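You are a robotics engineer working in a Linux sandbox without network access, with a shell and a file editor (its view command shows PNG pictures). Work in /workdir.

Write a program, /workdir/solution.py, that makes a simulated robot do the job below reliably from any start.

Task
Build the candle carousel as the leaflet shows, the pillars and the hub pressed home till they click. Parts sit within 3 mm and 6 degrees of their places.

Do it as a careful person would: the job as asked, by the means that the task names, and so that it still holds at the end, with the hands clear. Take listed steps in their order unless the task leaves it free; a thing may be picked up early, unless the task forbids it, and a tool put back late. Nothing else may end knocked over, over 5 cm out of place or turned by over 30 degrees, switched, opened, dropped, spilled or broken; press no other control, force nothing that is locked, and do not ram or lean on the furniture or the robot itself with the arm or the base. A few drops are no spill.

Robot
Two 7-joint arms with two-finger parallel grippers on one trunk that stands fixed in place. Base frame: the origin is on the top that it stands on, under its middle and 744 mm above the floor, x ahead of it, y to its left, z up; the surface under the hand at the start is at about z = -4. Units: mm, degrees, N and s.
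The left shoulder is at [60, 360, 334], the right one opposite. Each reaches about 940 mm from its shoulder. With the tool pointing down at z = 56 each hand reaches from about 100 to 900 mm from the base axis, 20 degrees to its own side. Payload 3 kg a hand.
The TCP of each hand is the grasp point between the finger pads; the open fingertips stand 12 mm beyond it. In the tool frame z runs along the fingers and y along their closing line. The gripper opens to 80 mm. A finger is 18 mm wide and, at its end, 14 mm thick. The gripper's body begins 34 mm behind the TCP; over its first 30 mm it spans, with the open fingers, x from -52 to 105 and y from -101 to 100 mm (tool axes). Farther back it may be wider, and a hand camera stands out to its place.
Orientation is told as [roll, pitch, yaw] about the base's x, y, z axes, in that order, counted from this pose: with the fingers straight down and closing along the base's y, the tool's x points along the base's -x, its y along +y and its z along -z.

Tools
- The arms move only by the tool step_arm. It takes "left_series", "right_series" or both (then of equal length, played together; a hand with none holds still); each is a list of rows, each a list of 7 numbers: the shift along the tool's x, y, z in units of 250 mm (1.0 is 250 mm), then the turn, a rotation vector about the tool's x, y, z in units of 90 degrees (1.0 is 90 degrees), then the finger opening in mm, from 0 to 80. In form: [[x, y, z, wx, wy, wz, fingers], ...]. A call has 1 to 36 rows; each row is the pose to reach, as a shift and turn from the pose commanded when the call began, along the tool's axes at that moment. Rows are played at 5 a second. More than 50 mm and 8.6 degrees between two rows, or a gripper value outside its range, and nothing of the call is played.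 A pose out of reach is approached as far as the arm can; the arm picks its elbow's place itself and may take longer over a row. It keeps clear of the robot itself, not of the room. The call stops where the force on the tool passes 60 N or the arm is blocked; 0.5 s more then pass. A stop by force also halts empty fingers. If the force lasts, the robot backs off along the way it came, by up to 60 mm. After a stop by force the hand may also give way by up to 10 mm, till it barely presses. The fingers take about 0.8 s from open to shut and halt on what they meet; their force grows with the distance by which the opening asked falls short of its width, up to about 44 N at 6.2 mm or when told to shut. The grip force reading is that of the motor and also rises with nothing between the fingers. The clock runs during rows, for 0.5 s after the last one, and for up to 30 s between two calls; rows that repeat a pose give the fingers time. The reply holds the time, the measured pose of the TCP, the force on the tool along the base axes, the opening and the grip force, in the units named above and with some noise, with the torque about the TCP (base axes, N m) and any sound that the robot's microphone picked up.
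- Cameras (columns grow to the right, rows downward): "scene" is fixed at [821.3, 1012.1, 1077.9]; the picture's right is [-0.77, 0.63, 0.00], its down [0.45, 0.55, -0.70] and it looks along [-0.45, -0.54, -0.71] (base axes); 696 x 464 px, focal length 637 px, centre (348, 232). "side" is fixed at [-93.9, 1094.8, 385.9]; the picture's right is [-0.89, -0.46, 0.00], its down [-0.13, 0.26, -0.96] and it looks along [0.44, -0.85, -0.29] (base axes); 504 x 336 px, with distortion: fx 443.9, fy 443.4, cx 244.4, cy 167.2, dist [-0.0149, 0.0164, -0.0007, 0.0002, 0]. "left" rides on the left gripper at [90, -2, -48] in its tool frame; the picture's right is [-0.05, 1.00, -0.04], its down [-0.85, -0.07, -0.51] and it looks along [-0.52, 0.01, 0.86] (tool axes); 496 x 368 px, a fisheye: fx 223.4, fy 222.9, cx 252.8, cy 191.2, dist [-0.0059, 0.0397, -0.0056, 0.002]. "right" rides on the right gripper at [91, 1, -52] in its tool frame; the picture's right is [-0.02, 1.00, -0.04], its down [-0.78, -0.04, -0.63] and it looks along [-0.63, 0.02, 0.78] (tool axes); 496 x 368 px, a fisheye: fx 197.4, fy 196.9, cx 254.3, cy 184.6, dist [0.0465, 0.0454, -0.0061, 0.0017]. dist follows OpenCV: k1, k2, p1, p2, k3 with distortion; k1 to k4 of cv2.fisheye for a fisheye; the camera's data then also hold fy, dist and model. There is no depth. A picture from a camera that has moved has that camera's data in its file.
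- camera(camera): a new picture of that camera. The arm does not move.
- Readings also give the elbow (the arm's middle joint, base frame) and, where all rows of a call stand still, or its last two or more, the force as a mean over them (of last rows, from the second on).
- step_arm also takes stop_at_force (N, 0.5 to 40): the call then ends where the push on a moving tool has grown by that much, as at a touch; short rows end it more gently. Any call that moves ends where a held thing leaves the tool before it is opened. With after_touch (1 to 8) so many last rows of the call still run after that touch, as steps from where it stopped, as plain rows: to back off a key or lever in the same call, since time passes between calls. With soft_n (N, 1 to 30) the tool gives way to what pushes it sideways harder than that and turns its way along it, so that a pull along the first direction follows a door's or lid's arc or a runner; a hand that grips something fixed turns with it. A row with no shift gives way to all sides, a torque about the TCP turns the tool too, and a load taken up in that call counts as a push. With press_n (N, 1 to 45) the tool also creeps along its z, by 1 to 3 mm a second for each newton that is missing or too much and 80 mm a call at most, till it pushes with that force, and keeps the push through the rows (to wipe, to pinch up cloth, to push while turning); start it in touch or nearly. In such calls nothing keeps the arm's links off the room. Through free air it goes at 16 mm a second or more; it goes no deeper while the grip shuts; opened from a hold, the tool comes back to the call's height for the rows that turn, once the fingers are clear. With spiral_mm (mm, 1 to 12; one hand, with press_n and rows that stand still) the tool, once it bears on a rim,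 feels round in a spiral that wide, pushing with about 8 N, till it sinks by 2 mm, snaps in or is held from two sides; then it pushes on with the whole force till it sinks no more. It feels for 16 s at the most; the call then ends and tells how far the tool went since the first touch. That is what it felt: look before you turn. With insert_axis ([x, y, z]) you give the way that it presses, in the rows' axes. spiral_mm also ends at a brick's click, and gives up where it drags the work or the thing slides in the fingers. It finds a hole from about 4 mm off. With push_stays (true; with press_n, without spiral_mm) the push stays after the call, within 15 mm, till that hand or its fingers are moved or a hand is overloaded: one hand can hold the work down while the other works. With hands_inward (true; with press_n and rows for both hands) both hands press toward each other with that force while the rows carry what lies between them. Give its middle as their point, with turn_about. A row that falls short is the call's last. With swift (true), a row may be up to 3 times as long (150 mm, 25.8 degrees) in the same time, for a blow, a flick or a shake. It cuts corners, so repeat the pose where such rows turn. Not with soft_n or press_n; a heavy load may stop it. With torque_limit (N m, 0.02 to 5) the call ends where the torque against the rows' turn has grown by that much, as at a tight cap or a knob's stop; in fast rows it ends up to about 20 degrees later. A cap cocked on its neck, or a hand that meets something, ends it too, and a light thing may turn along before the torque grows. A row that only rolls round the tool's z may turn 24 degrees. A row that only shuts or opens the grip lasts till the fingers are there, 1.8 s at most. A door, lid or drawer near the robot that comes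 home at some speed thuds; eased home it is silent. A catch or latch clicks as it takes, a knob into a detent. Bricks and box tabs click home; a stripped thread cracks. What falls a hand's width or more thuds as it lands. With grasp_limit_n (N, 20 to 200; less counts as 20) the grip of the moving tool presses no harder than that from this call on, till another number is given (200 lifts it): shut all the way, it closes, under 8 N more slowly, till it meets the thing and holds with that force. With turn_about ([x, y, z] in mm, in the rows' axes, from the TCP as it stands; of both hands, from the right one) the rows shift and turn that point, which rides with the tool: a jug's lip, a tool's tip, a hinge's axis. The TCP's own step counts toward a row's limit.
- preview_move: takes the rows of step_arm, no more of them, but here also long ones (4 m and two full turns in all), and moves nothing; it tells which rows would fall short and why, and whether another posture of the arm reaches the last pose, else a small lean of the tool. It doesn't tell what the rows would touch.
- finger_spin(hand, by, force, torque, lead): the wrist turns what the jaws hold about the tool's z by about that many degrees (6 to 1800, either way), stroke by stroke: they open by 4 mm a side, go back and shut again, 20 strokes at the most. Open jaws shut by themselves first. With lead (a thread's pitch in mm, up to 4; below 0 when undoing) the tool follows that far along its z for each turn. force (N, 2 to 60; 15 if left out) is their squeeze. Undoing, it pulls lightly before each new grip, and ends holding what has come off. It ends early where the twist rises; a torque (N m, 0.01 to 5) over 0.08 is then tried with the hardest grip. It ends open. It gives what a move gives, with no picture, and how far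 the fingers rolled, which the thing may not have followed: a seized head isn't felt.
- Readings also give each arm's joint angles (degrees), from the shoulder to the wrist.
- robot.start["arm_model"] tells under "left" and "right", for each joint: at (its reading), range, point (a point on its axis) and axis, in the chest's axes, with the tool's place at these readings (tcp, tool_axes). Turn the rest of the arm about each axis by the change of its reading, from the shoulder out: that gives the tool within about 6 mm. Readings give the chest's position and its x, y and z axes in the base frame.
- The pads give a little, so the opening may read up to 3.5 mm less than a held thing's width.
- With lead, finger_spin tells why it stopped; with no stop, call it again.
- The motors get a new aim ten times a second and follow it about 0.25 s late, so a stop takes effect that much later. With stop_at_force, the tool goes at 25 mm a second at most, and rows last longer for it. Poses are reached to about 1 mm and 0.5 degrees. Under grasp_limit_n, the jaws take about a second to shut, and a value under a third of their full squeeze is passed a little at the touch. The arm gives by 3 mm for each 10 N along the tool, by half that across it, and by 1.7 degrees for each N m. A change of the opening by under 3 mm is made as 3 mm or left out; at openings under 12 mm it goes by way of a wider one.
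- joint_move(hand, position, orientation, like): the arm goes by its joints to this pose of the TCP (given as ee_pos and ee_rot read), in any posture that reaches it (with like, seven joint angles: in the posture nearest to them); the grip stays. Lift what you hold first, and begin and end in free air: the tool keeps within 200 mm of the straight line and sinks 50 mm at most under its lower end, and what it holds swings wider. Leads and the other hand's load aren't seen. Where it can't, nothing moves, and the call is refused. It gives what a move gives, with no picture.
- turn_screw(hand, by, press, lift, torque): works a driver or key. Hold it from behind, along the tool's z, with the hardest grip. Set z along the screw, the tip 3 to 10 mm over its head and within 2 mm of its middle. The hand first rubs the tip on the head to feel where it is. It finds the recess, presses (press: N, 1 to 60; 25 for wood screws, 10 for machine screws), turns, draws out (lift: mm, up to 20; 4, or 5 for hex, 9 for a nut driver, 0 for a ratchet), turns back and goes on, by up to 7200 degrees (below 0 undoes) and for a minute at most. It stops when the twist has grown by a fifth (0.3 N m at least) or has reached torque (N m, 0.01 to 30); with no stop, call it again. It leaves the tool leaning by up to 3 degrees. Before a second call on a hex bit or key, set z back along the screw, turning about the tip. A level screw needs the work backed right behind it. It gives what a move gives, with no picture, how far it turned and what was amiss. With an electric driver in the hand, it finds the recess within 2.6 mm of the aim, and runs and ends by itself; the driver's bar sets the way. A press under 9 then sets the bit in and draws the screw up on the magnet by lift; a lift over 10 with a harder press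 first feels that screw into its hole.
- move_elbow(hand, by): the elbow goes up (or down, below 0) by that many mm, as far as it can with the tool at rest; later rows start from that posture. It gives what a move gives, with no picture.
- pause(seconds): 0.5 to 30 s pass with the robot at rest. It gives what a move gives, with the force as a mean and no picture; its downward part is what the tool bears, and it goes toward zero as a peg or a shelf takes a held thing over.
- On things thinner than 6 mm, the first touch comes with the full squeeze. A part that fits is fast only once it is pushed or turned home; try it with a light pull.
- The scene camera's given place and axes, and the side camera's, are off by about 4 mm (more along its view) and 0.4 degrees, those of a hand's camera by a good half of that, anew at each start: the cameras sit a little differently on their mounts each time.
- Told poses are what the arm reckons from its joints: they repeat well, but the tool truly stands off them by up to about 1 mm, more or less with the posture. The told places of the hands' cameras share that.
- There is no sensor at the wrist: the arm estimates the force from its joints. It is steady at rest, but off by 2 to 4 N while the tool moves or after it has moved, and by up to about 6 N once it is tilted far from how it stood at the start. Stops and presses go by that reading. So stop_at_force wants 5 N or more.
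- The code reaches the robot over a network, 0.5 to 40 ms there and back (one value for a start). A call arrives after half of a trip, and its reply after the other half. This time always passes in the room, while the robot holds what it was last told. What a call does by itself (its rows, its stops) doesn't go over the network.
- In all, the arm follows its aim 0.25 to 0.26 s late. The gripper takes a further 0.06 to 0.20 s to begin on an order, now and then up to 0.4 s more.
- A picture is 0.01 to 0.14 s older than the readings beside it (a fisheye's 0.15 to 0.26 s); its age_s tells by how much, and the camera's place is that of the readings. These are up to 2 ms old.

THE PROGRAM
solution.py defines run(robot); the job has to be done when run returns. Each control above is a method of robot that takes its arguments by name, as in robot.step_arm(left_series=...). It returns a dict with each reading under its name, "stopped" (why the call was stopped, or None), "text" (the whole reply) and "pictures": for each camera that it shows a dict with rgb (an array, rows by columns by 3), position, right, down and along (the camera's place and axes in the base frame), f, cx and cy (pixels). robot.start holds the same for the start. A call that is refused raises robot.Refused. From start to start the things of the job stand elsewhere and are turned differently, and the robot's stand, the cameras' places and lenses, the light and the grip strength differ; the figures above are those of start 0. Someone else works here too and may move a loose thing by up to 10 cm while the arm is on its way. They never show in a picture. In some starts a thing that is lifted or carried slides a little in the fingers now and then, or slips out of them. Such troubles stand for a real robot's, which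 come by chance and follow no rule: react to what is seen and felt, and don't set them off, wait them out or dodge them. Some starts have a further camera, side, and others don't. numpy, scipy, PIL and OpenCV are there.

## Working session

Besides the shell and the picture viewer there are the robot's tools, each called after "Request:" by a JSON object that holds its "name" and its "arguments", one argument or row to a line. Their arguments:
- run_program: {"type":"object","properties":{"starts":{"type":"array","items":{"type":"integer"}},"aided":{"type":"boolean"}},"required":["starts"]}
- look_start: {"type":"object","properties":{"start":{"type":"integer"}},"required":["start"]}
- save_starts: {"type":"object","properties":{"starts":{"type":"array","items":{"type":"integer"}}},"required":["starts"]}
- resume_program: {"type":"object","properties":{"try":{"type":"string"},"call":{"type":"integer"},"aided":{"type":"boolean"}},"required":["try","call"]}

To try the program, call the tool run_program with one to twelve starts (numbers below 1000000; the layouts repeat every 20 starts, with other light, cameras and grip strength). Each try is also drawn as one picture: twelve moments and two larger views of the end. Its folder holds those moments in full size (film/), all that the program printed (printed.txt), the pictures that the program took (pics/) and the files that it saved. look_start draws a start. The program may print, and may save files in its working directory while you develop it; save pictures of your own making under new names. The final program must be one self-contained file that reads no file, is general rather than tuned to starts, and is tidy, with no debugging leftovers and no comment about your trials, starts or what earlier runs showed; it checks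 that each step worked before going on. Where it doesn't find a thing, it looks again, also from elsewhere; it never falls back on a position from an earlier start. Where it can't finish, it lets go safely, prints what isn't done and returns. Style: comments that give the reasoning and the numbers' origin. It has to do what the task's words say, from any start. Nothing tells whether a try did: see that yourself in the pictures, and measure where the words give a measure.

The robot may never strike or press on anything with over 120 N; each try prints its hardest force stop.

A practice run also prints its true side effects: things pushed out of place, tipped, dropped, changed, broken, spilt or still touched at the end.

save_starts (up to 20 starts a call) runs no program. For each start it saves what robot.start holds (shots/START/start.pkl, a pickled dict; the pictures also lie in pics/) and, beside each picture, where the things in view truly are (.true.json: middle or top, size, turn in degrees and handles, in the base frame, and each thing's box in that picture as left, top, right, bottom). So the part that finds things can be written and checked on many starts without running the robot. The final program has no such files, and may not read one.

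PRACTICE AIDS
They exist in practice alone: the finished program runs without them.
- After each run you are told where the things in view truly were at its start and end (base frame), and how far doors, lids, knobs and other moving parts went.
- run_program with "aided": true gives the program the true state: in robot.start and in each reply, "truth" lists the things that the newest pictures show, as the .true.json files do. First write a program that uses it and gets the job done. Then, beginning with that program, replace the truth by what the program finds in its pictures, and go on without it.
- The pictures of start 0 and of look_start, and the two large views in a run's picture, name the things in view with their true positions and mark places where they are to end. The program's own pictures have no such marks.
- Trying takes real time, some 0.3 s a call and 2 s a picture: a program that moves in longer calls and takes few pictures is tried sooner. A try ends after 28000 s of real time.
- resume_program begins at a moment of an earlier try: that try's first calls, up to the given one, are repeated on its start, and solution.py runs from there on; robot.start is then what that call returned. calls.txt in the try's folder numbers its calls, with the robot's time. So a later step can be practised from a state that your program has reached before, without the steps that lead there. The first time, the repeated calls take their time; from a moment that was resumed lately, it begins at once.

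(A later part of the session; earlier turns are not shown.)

```bash
cd /workdir && dev/pp.sh 056_start4071 114 141 190; tail -n 3 runs/056_start4071/printed.txt | cut -c1-300; python3 dev/calls.py 056_start4071 right 136 142 | cut -c1-260; echo; grep -n '!!\|search\|adopt' runs/056_start5092/printed.txt | sed 's/  */ /g' | cut -c1-150 | head -70
```

```text
[117 167s] width 15.6 exp 15.9
[117 167s] PLACE disc right [230. 38. 68.] yaw -9 tilt -10 cost 0.7 q [ 69. 10. -3. 150. -27. 20. 101.] cpu 36
[122 176s] held disc agr 0.99 n 408 tcp [-0.2 0.2 0.5] rot [-0. 0.3 0.2] foot [-0.1 0.2 0.4] w 15.6 
[128 180s] held disc agr 0.98 n 408 tcp [-0. 0. 0.] rot [-0. 0. 0.] foot [-0. 0. 0.] w 15.6 
[133 184s] feel miss [0.2 0.6 1.1] dF [-1.9 -0.8 3.5]
[137 187s] check disc agr 0.99 n 440 in seat [ 0.5 0.2 -0.2] lean 0.0 yaw -120.1 
[137 187s] PICK disc right [229. 38. 62.] yaw 70 tilt 71 cost 15.4 q [ 68. 46. -0. 93. -2. 112. -2.] cpu 37
[140 190s] !! Setback with the disc: joint_move was refused: it found no way there; nothing moved
[140 190s] PICK disc right [229. 38. 62.] yaw 70 tilt 71 cost 25.4 q [ 68. 46. -0. 93. -2. 112. -2.] cpu 40
[140 190s] !! Setback with the disc: the right arm has no free way
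[140 190s] PICK disc right [229. 38. 62.] yaw 70 tilt 71 cost 35.4 q [ 68. 46. -0. 93. -2. 112. -2.] cpu 44
[141 190s] !! Setback with the disc: joint_move was refused: it found no way there; nothing moved
[141 190s] PICK disc right [229. 38. 62.] yaw 70 tilt 71 cost 45.4 q [ 68. 46. -0. 93. -2. 112. -2.] cpu 49
[141 190s] !! Setback with the disc: the right arm has no free way
[141 190s] PICK disc right [229. 38. 62.] yaw 70 tilt 71 cost 55.4 q [ 68. 46. -0. 93. -2. 112. -2.] cpu 54
 
[150 265s] !! Not done: the right arm has no free way; not mounted: disc, toadstool, bell, tree, candle, candle, candle, pillar, pillar, pillar, crown, hub, vane, vane, vane, vane, vane, vane
[150 265s] RETURNED
                                                                                                                                                                                                                                                                                                            
136 pause 229.2 37.9 111.6 F 1.6 1.5 -1.3 w 31.7 q 64 6 3 151 -26 22 98 
138 step_ 229.2 37.9 111.6 F 1.6 0.8 -0.6 w 27.8 q 64 6 3 151 -26 22 98 [0.0, 0.0, 0.0]
139 step_ 228.3 38.4 231.7 F 2.4 0.7 -1.5 w 27.8 q 64 -12 5 149 -13 41 86 [-19.4, 0.0, -118.2]
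140 joint_move it found no way there; nothing moved
141 joint_move it found no way there; nothing moved
142 joint_move it found no way there; nothing moved

1:[31 34s] search base {} [[347.0, -147.0, -12.0]] 1.0s
2:[31 34s] adopt [ 349.2 -146.3 -4.2] lean 0.0 yaw 15.3 scale 0.9243 [array([2. , 3.2, 1.6]), array([ 1.1, -1.8, -1.5])] 
3:[31 34s] adopt [ 347.1 -145.7 -6.8] lean 0.0 yaw 15.4 scale 0.9306 [array([2. , 3.2, 1.6]), array([ 1.1, -1.7, -1.1])] 
4:[31 34s] search leaflet {} [[549.0, -92.0, -7.0]] 1.1s
5:[31 34s] search leaflet {} [[549.0, -93.0, -7.0]] 1.1s
6:[31 34s] search leaflet {} [] 1.0s
7:[31 34s] search leaflet {} [[549.0, -94.0, -7.0]] 1.1s
8:[31 34s] search leaflet {} [] 1.0s
9:[31 34s] search leaflet {} [[551.0, -99.0, -7.0]] 1.1s
10:[31 34s] search leaflet {} [] 1.1s
11:[31 34s] search disc {} [[276.0, 125.0, -2.0]] 0.8s
12:[31 34s] search crown {} [[398.0, -323.0, 3.0]] 0.5s
13:[31 34s] search hub {} [[275.0, -436.0, -2.0]] 0.5s
14:[31 34s] search vane {} [[452.0, -493.0, 6.0], [497.0, -482.0, 6.0], [361.0, -516.0, 7.0], [270.0, -538.0, 6.0]] 2.8s
15:[31 34s] search pillar {} [[467.0, 303.0, -1.0], [464.0, 206.0, -1.0], [465.0, 255.0, -1.0]] 1.8s
16:[31 34s] search tree {} [[224.0, 244.0, -3.0]] 0.6s
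17:[31 34s] search candle {} [[377.0, 247.0, -2.0], [373.0, 158.0, -2.0], [375.0, 202.0, -2.0]] 0.8s
18:[31 34s] search toadstool {} [[231.0, 300.0, -3.0]] 0.7s
19:[31 34s] search bell {} [[300.0, 254.0, -3.0]] 0.8s
20:[31 34s] search block {} [[460.0, 110.0, -1.0]] 2.0s
21:[31 34s] search spindle {} [[461.0, 111.0, -1.0]] 2.1s
22:[31 34s] search tray {} [[385.0, -510.0, -7.0]] 1.2s
23:[57 84s] search vane {} [] 3.4s
24:[85 120s] search vane {} [] 4.6s
25:[91 134s] search vane {} [] 1.2s
26:[91 134s] search vane {'fallen': True} [] 3.0s
27:[97 146s] search vane {} [[633.0, -50.0, 7.0]] 1.6s
28:[97 146s] search vane {'fallen': True} [[575.0, -179.0, 53.0]] 7.0s
29:[104 166s] search vane {} [] 1.1s
30:[104 166s] search vane {'fallen': True} [] 3.2s
31:[110 178s] search vane {} [] 1.5s
32:[110 178s] search vane {'fallen': True} [] 7.5s
33:[138 221s] search vane {} [[329.0, -521.0, 2.0]] 2.9s
34:[138 221s] search vane {'fallen': True} [[327.0, -529.0, 28.0]] 16.4s
35:[166 272s] search vane {} [] 3.8s
36:[166 272s] search vane {'fallen': True} [[329.0, -613.0, -23.0]] 19.8s
37:[184 323s] adopt [ 347.7 -145.2 -8. ] lean 0.0 yaw 15.3 scale 0.9394 [array([2. , 3.2, 1.6]), array([ 1. , -1.7, -1.4])] 
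38:[184 323s] adopt [ 347.7 -145.2 -8. ] lean 0.0 yaw 15.3 scale 0.9394 [array([2. , 3.2, 1.6]), array([ 1. , -1.7, -1.4])] 
39:[203 352s] adopt [ 347.8 -145.4 -7.8] lean 0.0 yaw 15.5 scale 0.9375 [array([1.2, 3.3, 1.2]), array([ 1. , -1.7, -1.4])] 
40:[203 352s] adopt [ 347.8 -145.4 -7.6] lean 0.0 yaw 15.5 scale 0.9362 [array([1.2, 3.3, 1.2]), array([ 1. , -1.7, -1.4])] 
65:[258 425s] !! Setback with the disc: the base does not show where it should be
66:[265 434s] search base {} [('[ 347.2 -144.7 -8.7] lean 0.0 yaw 6.6', 0.57)] 0.5s
132:[421 631s] !! The bell is not where it was.
133:[427 638s] search bell {} [('[274.8 174.4 -2.9] lean 0.1 yaw 0.0', 0.95)] 0.2s
134:[427 638s] !! Setback with the bell or tree: something was moved
327:[889 1120s] !! side vane agr 0.94 n 161 tcp [-3.1 -0.1 2.2] rot [-0.1 -0.3 0.1] foot [-3.3 -0. 2.3] w 9.9 
333:[898 1131s] !! The vane is not where it was.
334:[904 1138s] search vane {} [] 1.1s
335:[904 1138s] search vane {'fallen': True} [] 6.0s
336:[910 1152s] search vane {} [] 2.1s
337:[910 1152s] search vane {'fallen': True} [] 8.8s
338:[938 1195s] search vane {} [('[463.6 215.7 5.9] lean 1.8 yaw 92.2', 0.62)] 2.7s
339:[938 1195s] search vane {'fallen': True} [('[451.8 219.3 11.3] lean 20.9 yaw 75.8', 0.6)] 15.4s
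340:[966 1247s] search vane {} [] 3.5s
341:[966 1247s] search vane {'fallen': True} [('[450.1 214. 8.7] lean 9.0 yaw 80.1', 0.65)] 18.1s
342:[966 1247s] !! Setback with the vane: something was moved
344:[972 1280s] !! The vane is not where it was.
345:[978 1287s] search vane {} [] 1.3s
346:[978 1287s] search vane {'fallen': True} [('[468.8 303.9 1.7] lean 30.8 yaw -87.0', 0.56)] 6.0s
347:[984 1301s] search vane {} [] 1.6s
348:[984 1301s] search vane {'fallen': True} [] 9.0s
349:[1012 1343s] search vane {} [('[ 315.2 -526.5 5. ] lean 2.6 yaw -76.3', 0.85)] 1.7s
350:[1012 1343s] !! Setback with the vane: something was moved
381:[1091 1434s] !! side vane agr 0.58 n 201 tcp [ 0.2 -0.3 0.3] rot [ 0.2 -0.5 0.6] foot [-0.1 -0.2 0.5] w 9.9 
393:[1123 1471s] !! side vane agr 0.71 n 170 tcp [ 0.5 -0.4 0.2] rot [-0.1 0.8 1.8] foot [1. 0.2 0. ] w 9.9 
407:[1147 1493s] !! Setback with the vane: the hub does not show where it should be
423:[1180 1530s] !! Setback with the vane: the hub does not show where it should be
425:[1191 1551s] !! side vane agr 0.50 n 189 tcp [0.5 0.1 0.3] rot [-0.5 -0.1 -0.1] foot [0.4 0.4 0.3] w 9.9 
429:[1211 1576s] !! side vane agr 0.65 n 156 tcp [-5.6 -0.5 7. ] rot [ 0.9 14.6 2.1] foot [ 2.6 -0.5 3.2] w 9.9 
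437:[1226 1598s] !! side vane agr 0.74 n 148 tcp [ 3. 0.2 -3. ] rot [ -0.3 -15.5 -2.1] foot [-7.4 0.1 -0.7] w 9.9 
```

```bash
cd /workdir && grep camera runs/056_start5092/calls.txt | head -8 | awk '{printf $1" "}'; grep -n '!!' runs/056_start5092/printed.txt | sed 's/  */ /g' | cut -c1-170 | tail -n 14; rm -f v/a.png; python3 dev/pics.py 056_start5092:$(grep camera runs/056_start5092/calls.txt | awk '{print $1}' | sed -n '3p;5p;6p' | paste -sd,),$(grep camera runs/056_start5092/calls.txt | awk '$1>=1140 {print $1}' | sed -n '1,3p' | paste -sd,)
```

```text
7 10 14 17 22 25 28 31 344:[972 1280s] !! The vane is not where it was.
350:[1012 1343s] !! Setback with the vane: something was moved
381:[1091 1434s] !! side vane agr 0.58 n 201 tcp [ 0.2 -0.3 0.3] rot [ 0.2 -0.5 0.6] foot [-0.1 -0.2 0.5] w 9.9 
393:[1123 1471s] !! side vane agr 0.71 n 170 tcp [ 0.5 -0.4 0.2] rot [-0.1 0.8 1.8] foot [1. 0.2 0. ] w 9.9 
407:[1147 1493s] !! Setback with the vane: the hub does not show where it should be
423:[1180 1530s] !! Setback with the vane: the hub does not show where it should be
425:[1191 1551s] !! side vane agr 0.50 n 189 tcp [0.5 0.1 0.3] rot [-0.5 -0.1 -0.1] foot [0.4 0.4 0.3] w 9.9 
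429:[1211 1576s] !! side vane agr 0.65 n 156 tcp [-5.6 -0.5 7. ] rot [ 0.9 14.6 2.1] foot [ 2.6 -0.5 3.2] w 9.9 
437:[1226 1598s] !! side vane agr 0.74 n 148 tcp [ 3. 0.2 -3. ] rot [ -0.3 -15.5 -2.1] foot [-7.4 0.1 -0.7] w 9.9 
470:[1291 1674s] !! Setback with the vane: no hand can take it
475:[1305 1697s] !! Setback with the vane: no hand can take it
485:[1380 1851s] !! The vane is not where it was.
491:[1421 1916s] !! Setback with the vane: something was moved
519:[1486 2002s] !! The carousel is built.
```

View /workdir/v/a.png

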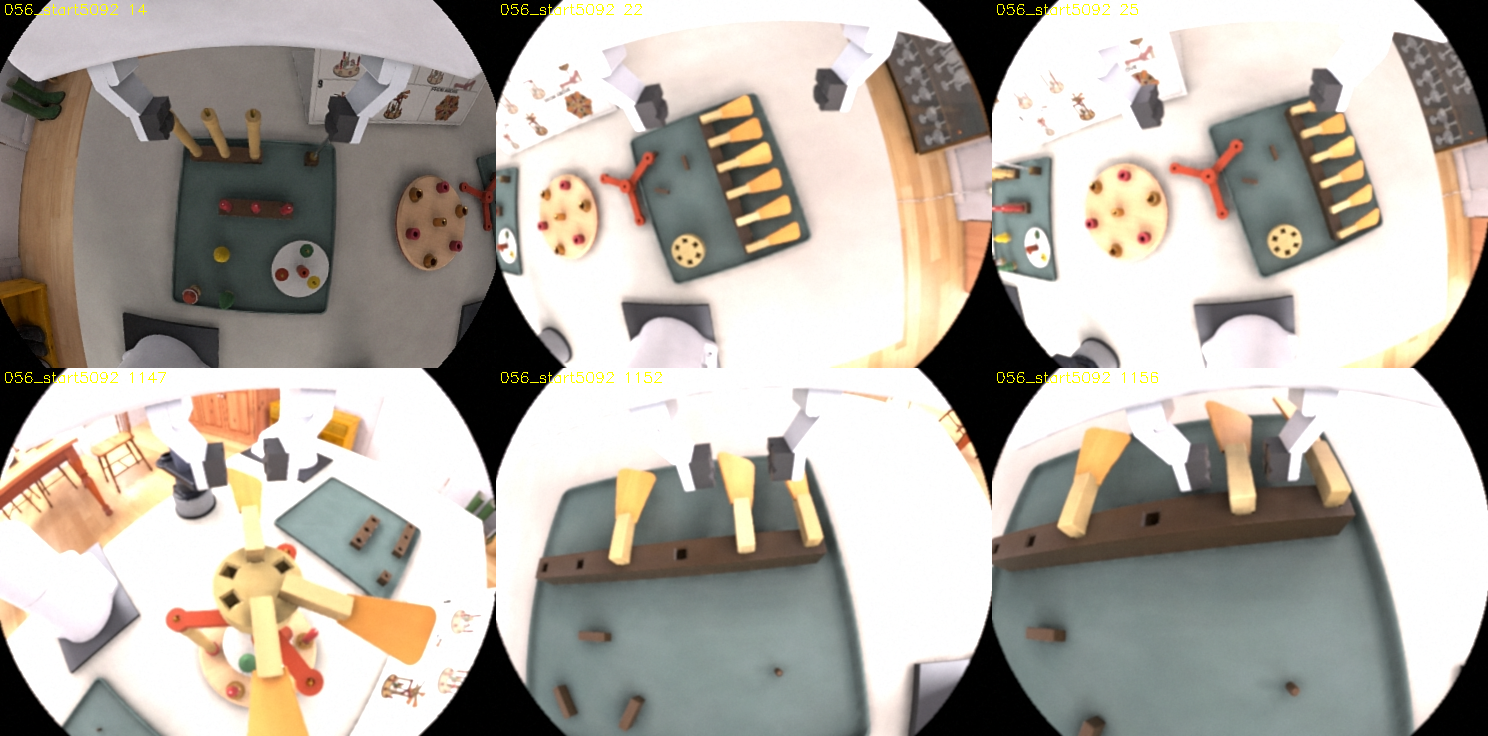

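```bash
cd /workdir && ls src dev | head -150 && wc -l src/*.py && cat src/h_arm.py
```

```text
dev:
build.py
bundle.py
calls.py
cam.py
col.pkl
col.py
col2.py
e1.py
e2.py
e3.py
e4.py
ed.py
gaps.py
hooks.py
kinsim.py
lab.py
pics.py
pp.sh
pr.sh
replay.py
sheet.py
show.py
snapl.py
stat.py
sum.sh
sv.py
swung.py
t1.py
t10.py
t11.py
t12.py
t13.py
t14.py
t15.py
t16.py
t17.py
t18.py
t19.py
t2.py
t20.py
t21.py
t22.py
t23.py
t24.py
t25.py
t26.py
t27.py
t28.py
t29.py
t3.py
t30.py
t31.py
t32.py
t33.py
t34.py
t35.py
t36.py
t37.py
t38.py
t39.py
t4.py
t40.py
t41.py
t42.py
t43.py
t5.py
t50.py
t51.py
t6.py
t60.py
t61.py
t62.py
t7.py
t70.py
t71.py
t72.py
t73.py
t74.py
t75.py
t76.py
t77.py
t78.py
t79.py
t8.py
t80.py
t9.py
t90.py
t91.py
top.py
track.py
views.py
x_arm.py
x_drop.py
x_drop2.py
x_leg.py
x_lib.py
x_meet.py
x_tilt.py
x_tree.py

src:
a_head.py
b_geom.py
c_kin.py
d_solid.py
e_parts.py
f_vision.py
g_world.py
h_arm.py
i_plan.py
j_survey.py
k_build.py
    14 src/a_head.py
   110 src/b_geom.py
    68 src/c_kin.py
   165 src/d_solid.py
   120 src/e_parts.py
   369 src/f_vision.py
   322 src/g_world.py
   343 src/h_arm.py
   323 src/i_plan.py
   140 src/j_survey.py
   504 src/k_build.py
  2478 total


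# ---------------------------------------------------------------------------
# An arm: its readings, its clearance from things, and moves that keep that clearance
# ---------------------------------------------------------------------------
CAMERA_POST = np.array([(20, 0, 40, 65), (-20, 0, 200, 45), (-60, 0, 360, 45)], float)  # between the shoulders
BERTH = 50  # the robot lets its arms come no closer to each other
WRIST_BERTH = 270  # nor a wrist to the other shoulder
TRAVEL_GAP = 22  # kept from everything on the way, where the path is known less well than at its ends


class Arm:
    def __init__(self, robot, name, world):
        self.robot, self.name, self.world = robot, name, world
        self.side = 1 if name == "left" else -1
        self.other = None
        self.rest = pose((240, 690 * self.side, 470), tool_axes(60 * self.side))  # out of the other arm's way
        start = robot.start
        chest = pose(start["chest position"], np.array(start["chest axes"], float).T)
        self.chain = Chain(start["arm_model"][name], chest)
        self.read(start)
        self.opening, self.heard = 80.0, set()
        self.known_width = 0.0  # the opening when the held part was last seen
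        self.camera = Camera(start["pictures"][name], self.pose)
        self.barred = np.zeros((0, 4))  # a ball round the point to which the robot found no way
        self._hands = {}

    def read(self, reply):
        axes = Rotation.from_euler("xyz", reply[self.name + "_ee_rot"], degrees=True).as_matrix()
        self.pose = pose(reply[self.name + "_ee_pos"], axes @ FINGERS_DOWN)
        self.joints = vec(*reply[self.name + "_joint angles"])
        self.force = vec(*reply[self.name + "_wrist_force"])
        self.width = reply[self.name + "_gripper_width"]

    def call(self, control, **arguments):
        try:
            reply = getattr(self.robot, control)(**arguments)
        except self.robot.Refused as refusal:
            raise Refused(f"{control} was refused: {refusal}") from None
        self.read(reply)
        self.other.read(reply)
        self.heard |= set(re.findall("[a-z]+", str(reply.get("heard", ""))))
        holder = self.other if self.other.held else self
        thing = holder.held
        # The thinnest part, the spindle, reads 3.5 to 6 mm, and the fingers may shut on it when another part leaves.
        if thing and holder.width < (8 if thing.kind in THREADED else 2):
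            thing.attach(None)
            thing.lost, thing.staged = True, False
            holder.grip(holder.known_width + 4)
            raise Slipped(f"the {thing.kind} left the fingers")
        return reply

    @property
    def held(self):
        return next((thing for thing in self.world.things if thing.parent is self), None)

    @property
    def has_slid(self):
        return self.held and abs(self.width - self.known_width) > 1

    def look(self):
        self.call("pause", seconds=0.5)  # a picture is up to 0.26 s older than its readings
        view = View(self.camera, self.robot.camera(camera=self.name)["pictures"][self.name], self.width)
        view.load = self.riders(self.pose)[1:] + [(finger_shape(self.other.width), self.other.pose)]
        return view

    def line(self, path, speed=150.0, dwell=0, **options):
        """Moves straight to a pose, or through a list of them, at speed (mm/s), then stands for dwell rows."""
        stops = [np.eye(4), *(inverse(self.pose) @ np.reshape(path, (-1, 4, 4)))]
        rows = []
        for A, B in zip(stops, stops[1:]):
            count = max(5 * norm((B - A)[:3, 3]) / speed, norm(turn_of(A[:3, :3].T @ B[:3, :3])) / 8)
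            count = int(np.clip(np.ceil(count), 1, (36 - dwell) // (len(stops) - 1)))
            poses = [between(A, B, (k + 1) / count) for k in range(count)]
            rows += [np.r_[T[:3, 3] / 250, turn_of(T[:3, :3]) / 90, self.opening].tolist() for T in poses]
        return self.call("step_arm", **{self.name + "_series": rows + rows[-1:] * dwell}, **options)

    def move(self, path, speed=150.0):
        """A move through free air."""
        self.expect_arrival(self.line(path, speed), np.reshape(path, (-1, 4, 4))[-1])

    def expect_arrival(self, reply, goal):
        if reply["stopped"] or norm((goal - self.pose)[:3, 3]) > 6:
            self.call("pause", seconds=1)  # emptied fingers need this long to show it
            if not self.has_slid:
                raise Failed(f"the {self.name} arm stopped: {reply['stopped'] or 'out of reach'}")
        if self.has_slid:
            raise Changed(f"the {self.held.kind} slid in the fingers")

    def feel(self, goal, speed=25.0, force=7):
        """A slow straight move that ends at a touch; tells by how many mm it fell short.

        The force reading is off by up to 4 N in motion, so a touch counts only if it comes again in its place.
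        """
        for _ in range(4):
            before = self.pose
            if not self.line(goal, speed, stop_at_force=force)["stopped"] or norm((self.pose - before)[:3, 3]) < 1.5:
                break
        return norm((goal - self.pose)[:3, 3])

    def settle(self, goal, carried=np.eye(4)):
        """Brings a frame that rides on the tool to goal, mending what the joints' friction leaves over."""
        free = self.force
        self.move(goal @ inverse(carried), 100)
        for _ in range(3):
            miss = goal[:3, 3] - (self.pose @ carried)[:3, 3]
            if (norm(miss[:2]) < 0.25 and abs(miss[2]) < 0.6) or norm(self.force - free) > 9:
                break
            self.move(shifted(self.pose, miss))

    def grip(self, opening, **options):
        opening = float(np.clip(opening, 0, 80))
        if opening != self.opening:
            self.opening = opening
            self.line(self.pose, dwell=1, **options)

    def hand(self, opening):
        key = round(opening), *self.camera.mount[:3, 3].round()
        if key not in self._hands:
            self._hands[key] = hand_shape(key[0], vec(*key[1:]))
        return self._hands[key]

    def links(self, joints):
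        """Balls that cover the forearm and the wrist."""
        tool, points, axes = self.chain.forward(joints)
        elbow, wrist, cheek = points[3], points[4], points[4] - 75 * axes[5]
        balls = [(*elbow, 85), (*wrist, 75), (*cheek, 62), (*apply(tool, (0, 0, -215)), 62)]
        return np.array(balls + [(*(elbow + share * (cheek - elbow)), 70) for share in (0.25, 0.5, 0.75)])

    def fixtures(self, without=()):
        """Balls that cover the things, the post and the shoulders."""
        columns = [(*arm.chain.shoulder[:2], z, radius + berth) for arm, berth in ((self, 0), (self.other, BERTH))
                   for z, radius in ((30, 85), (110, 75), (190, 75), (arm.chain.shoulder[2], 100))]
        return np.vstack([self.world.obstacles(without), CAMERA_POST, columns])

    def surroundings(self):
        """Balls that cover all that this arm must keep off: the fixtures and the other arm."""
        hand = apply(self.other.pose, self.other.hand(80).skin[::6])
        other = np.vstack([self.other.links(self.other.joints), np.c_[hand, np.zeros(len(hand))]])
        load = self.other.held.skin if self.other.held else np.zeros((0, 3))
        return np.vstack([self.fixtures(), self.barred, other + (0, 0, 0, BERTH), np.c_[load, np.zeros(len(load))]])

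    def gap(self, shape, T, balls):
        """How far a shape at T stays from the balls, up to 30 mm."""
        near = balls[norm(balls[:, :3] - apply(T, shape.middle)) - balls[:, 3] < shape.radius + 30]
        centres, big = apply(inverse(T), near[:, :3]), near[:, 3] > 30
        distance = shape.distance(centres)
        if big.any():  # that bound is too low so far from the shape
            distance[big] = cdist(centres[big], shape.skin).min(1)
        return (distance - near[:, 3]).min(initial=30)

    def link_gap(self, joints, balls):
        links = self.links(joints)
        gaps = (cdist(links[:, :3], balls[:, :3]) - balls[:, 3]).min(1)
        return min((np.minimum(gaps, links[:, 2] - self.world.table) - links[:, 3]).min(),
                   norm(links[1, :3] - self.other.chain.shoulder) - WRIST_BERTH)

    def riders(self, tool):
        return [(self.hand(self.width), tool)] + ([(self.held.shape, tool @ self.held.local)] if self.held else [])

    def laden(self, shape, local):
        """A stand-in for this arm, for working out its ways before it has taken a part."""
        twin = copy(self)
        twin.riders = lambda tool: [*self.riders(tool), (shape, tool @ local)]
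        return twin

    def room(self, tool, balls):
        """How far the hand and what it holds stay from the balls and above what isn't known."""
        return min(min(self.gap(shape, T, balls), apply(T, shape.skin)[:, 2].min() - self.world.floor)
                   for shape, T in self.riders(tool))

    def rooms(self, tool, balls):
        """How far they stay from the things, and from the robot, whose balls are the big ones."""
        return vec(*(min(self.gap(shape, T, balls[(balls[:, 3] > 30) == big]) for shape, T in self.riders(tool))
                     for big in (False, True)))

    def is_clear(self, joints, balls):
        return self.room(self.chain.forward(joints)[0], balls) > TRAVEL_GAP and self.link_gap(joints, balls) > 5

    def can_step(self, goal):
        """Whether a short straight move to goal is free and within reach."""
        joints, balls = self.chain.solve(goal, self.joints), self.surroundings()
        return (self.chain.is_easy(joints) and self.link_gap(joints, balls) > 5
                and all(self.room(between(self.pose, goal, share), balls) > 8 for share in (0.25, 0.5, 0.75, 1)))

    def ways_up(self, joints, balls):
        """Yields the ways from this posture up into clear air, as (tool poses, last posture).

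        They bend aside where they must, first of all away from a shoulder, which bulges and folds the elbow.
        """
        path = [self.chain.forward(joints)[0]]
        outward = bearing(min((path[0][:3, 3] - arm.chain.shoulder for arm in (self, self.other)), key=norm))
        room = self.rooms(path[0], balls)
        for _ in range(10):
            if self.is_clear(joints, balls):
                yield path, joints
            for angle, aside in [(0, 0), *product((0, 180, 90, -90, 45, -45), (15, 35))]:
                T = shifted(path[-1], polar(aside, outward + angle, 40))
                higher, needed = self.chain.solve(T, joints), np.minimum(8, room if aside else room - 4)
                if (self.chain.is_easy(higher) and self.link_gap(higher, balls) > min(0, self.link_gap(joints, balls))
                        and all((self.rooms(between(path[-1], T, share), balls) > needed).all()
                                for share in ((0.33, 0.67, 1) if aside else (1,)))):
                    break
            else:
                return
            path, joints = [*path, T], higher

    def can_leave(self, joints, balls):
        """Whether a way up leads as high as most things reach."""
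        return any(path[-1][2, 3] > self.world.table + 200 for path, _ in self.ways_up(joints, balls))

    def route(self, start, posture):
        """The lowest way between postures: (path up, postures before and after crossing over, path down), or None."""
        balls = self.surroundings()
        pairs = product(self.ways_up(start, balls), self.ways_up(posture, balls))
        for (up, first), (down, last) in sorted(pairs, key=lambda pair: np.hypot(len(pair[0][0]), len(pair[1][0]))):
            shares = np.linspace(0, 1, 3 + int(np.abs((last - first) * (2, 2, 2, 2, 1, 1, 0.5)).max() / 4))
            if all(self.is_clear(first + share * (last - first), balls) for share in [*shares[3::4], *shares]):
                return up[1:], first, last, down[-2::-1]
        return None

    def climb(self):
        """Backs out of a tight spot step by step, each toward the most room; tells whether the hand has moved.

        Upward and along the fingers it may leave the elbow to the robot; sideways it goes only in an easy posture.
        """
        def merit(way):
            room = np.min([self.rooms(shifted(self.pose, far * way), balls) for far in (13, 27, 40)], axis=0)
            joints = self.chain.solve(shifted(self.pose, 40 * way), self.joints)
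            easy = (self.chain.is_easy(joints)
                    and self.link_gap(joints, balls) > min(0, self.link_gap(self.joints, balls)))
            if (room < needed).any() or not (easy or any(way is other for other in ways[:2])):
                return -np.inf
            return room.sum() + 20 * way[2] + (easy and 40 + 40 * self.can_leave(joints, balls))

        balls, start = self.surroundings(), self.pose
        needed = np.minimum(3, self.rooms(start, balls) - 4)
        for _ in range(8):
            ways = [UP, -self.pose[:3, 2], *(unit(polar(1, angle, 0.2)) for angle in range(0, 360, 45))]
            if self.can_leave(self.joints, balls) or merit(way := max(ways, key=merit)) == -np.inf:
                break
            self.move(shifted(self.pose, 40 * way), 100)
        return norm((self.pose - start)[:3, 3]) > 10

    def travel(self, posture, route=None):
        """Rises as far as needed, crosses over by the joints and comes down to the posture."""
        route = route or self.route(self.joints, posture) or (self.climb() and self.route(self.joints, posture))
        if not route:
            # A detour with the hand high up and far out, where it has room to turn.
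            via = (self.joints + posture) / 2
            via[1:6] = -10, 0, 100, 0, 90
            first, route = self.route(self.joints, via), self.route(via, posture)
            if not (first and route):
                self.barred = self.barred[:0]
                raise Failed(f"the {self.name} arm has no free way")
            self.travel(via, first)
        up, first, last, down = route
        if up:
            self.move(up, 210)
            if np.abs(self.joints - first).max() > 25:  # the robot has put its elbow elsewhere
                return self.travel(posture)
        # Short legs keep the robot's own path close to the one that was checked.
        first = self.joints
        legs = 1 + int(np.abs((last - first) * (1, 1, 1, 1, 1, 1, 0.5)).max() / 80)
        for leg in range(1, legs + 1):
            self.swing(first + (last - first) * leg / legs)
        self.barred = self.barred[:0]
        if down:
            self.move(down)

    def swing(self, joints):
        T = self.chain.forward(joints)[0]
        angles = Rotation.from_matrix(T[:3, :3] @ FINGERS_DOWN).as_euler("xyz", degrees=True)
        try:
            reply = self.call("joint_move", hand=self.name, position=T[:3, 3].tolist(),
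                              orientation=angles.tolist(), like=joints.tolist())
        except Refused:
            if len(self.barred):  # another way did no better, so the tool is led along this one row by row
                return self.move([self.chain.forward(on)[0] for on in np.linspace(self.joints, joints, 7)[1:]])
            self.barred = vec(*T[:3, 3], 40)[None]
            raise
        self.expect_arrival(reply, T)

    @property
    def is_parked(self):
        return norm(self.rest[:3, 3] - self.pose[:3, 3]) < 30

    def park(self):
        if not self.is_parked:
            self.travel(self.chain.postures(self.rest)[0])

    def viewpoint(self, eye, yaw, tilt):
        """The tool's pose that brings the camera to eye."""
        axes = tool_axes(yaw, tilt)
        return pose(eye - axes @ self.camera.mount[:3, 3], axes)

    def look_from(self, choices):
        """A view from the first of these tool poses that can be reached, else None."""
        balls = self.surroundings()
        for goal in choices:
            for posture in self.chain.postures(goal)[:1] if self.room(goal, balls) > TRAVEL_GAP else []:
                route = self.is_clear(posture, balls) and self.route(self.joints, posture)
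                if route:
                    self.travel(posture, route)
                    return self.look()
        return None

    def look_past(self, distance):
        """Views from both sides of where the hand stands, past what it holds."""
        here, views = self.pose, []
        ahead = bearing(here[:3, 1]) - 90
        for side in (-1, 1):
            choices = (shifted(here, polar(distance, ahead + side * angle, up))
                       for up in (0, 15) for angle in (60, 90, 30))
            aside = next(filter(self.can_step, choices), None)
            if aside is not None:
                self.move(aside)
                views.append(self.look())
                self.move(here)
        return views

    def look_at(self, point, distances, turns):
        """A view of a point, from the first distance and (yaw, tilt) of the hand that can be reached, as a list."""
        ray = unit(vec(-0.4, 0, 1))  # along it, in the tool's frame, the camera looks well past the fingers
        view = self.look_from(self.viewpoint(point - far * (tool_axes(*turned) @ ray), *turned)
                              for far, turned in product(distances, turns))
        return [view] if view else []

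    def look_around(self, point, distance=260.0, sides=(-50, 50)):
        """Views of a point from above, one from each side of the line from the shoulder."""
        heading, views = bearing(point - self.chain.shoulder), []
        for side in sides:
            turns = [(heading + share * side, tilt) for share, tilt in ((1, 0), (1.7, 0), (1, 15), (0.5, 40))]
            views += self.look_at(point, distance + vec(0, 70, 150, 250), turns)
        return views

    def look_across(self, point):
        """A view from the side, under the other hand, after which this arm parks again."""
        facing = bearing(self.chain.shoulder - point)  # tilted at this yaw, the fingers point away from the shoulder
        turns = product(facing - self.side * vec(40, 70, 10, 100, -30), (80, 95, 60))
        views = self.look_at(point, (230, 290, 360), list(turns))
        self.park()
        return views
```

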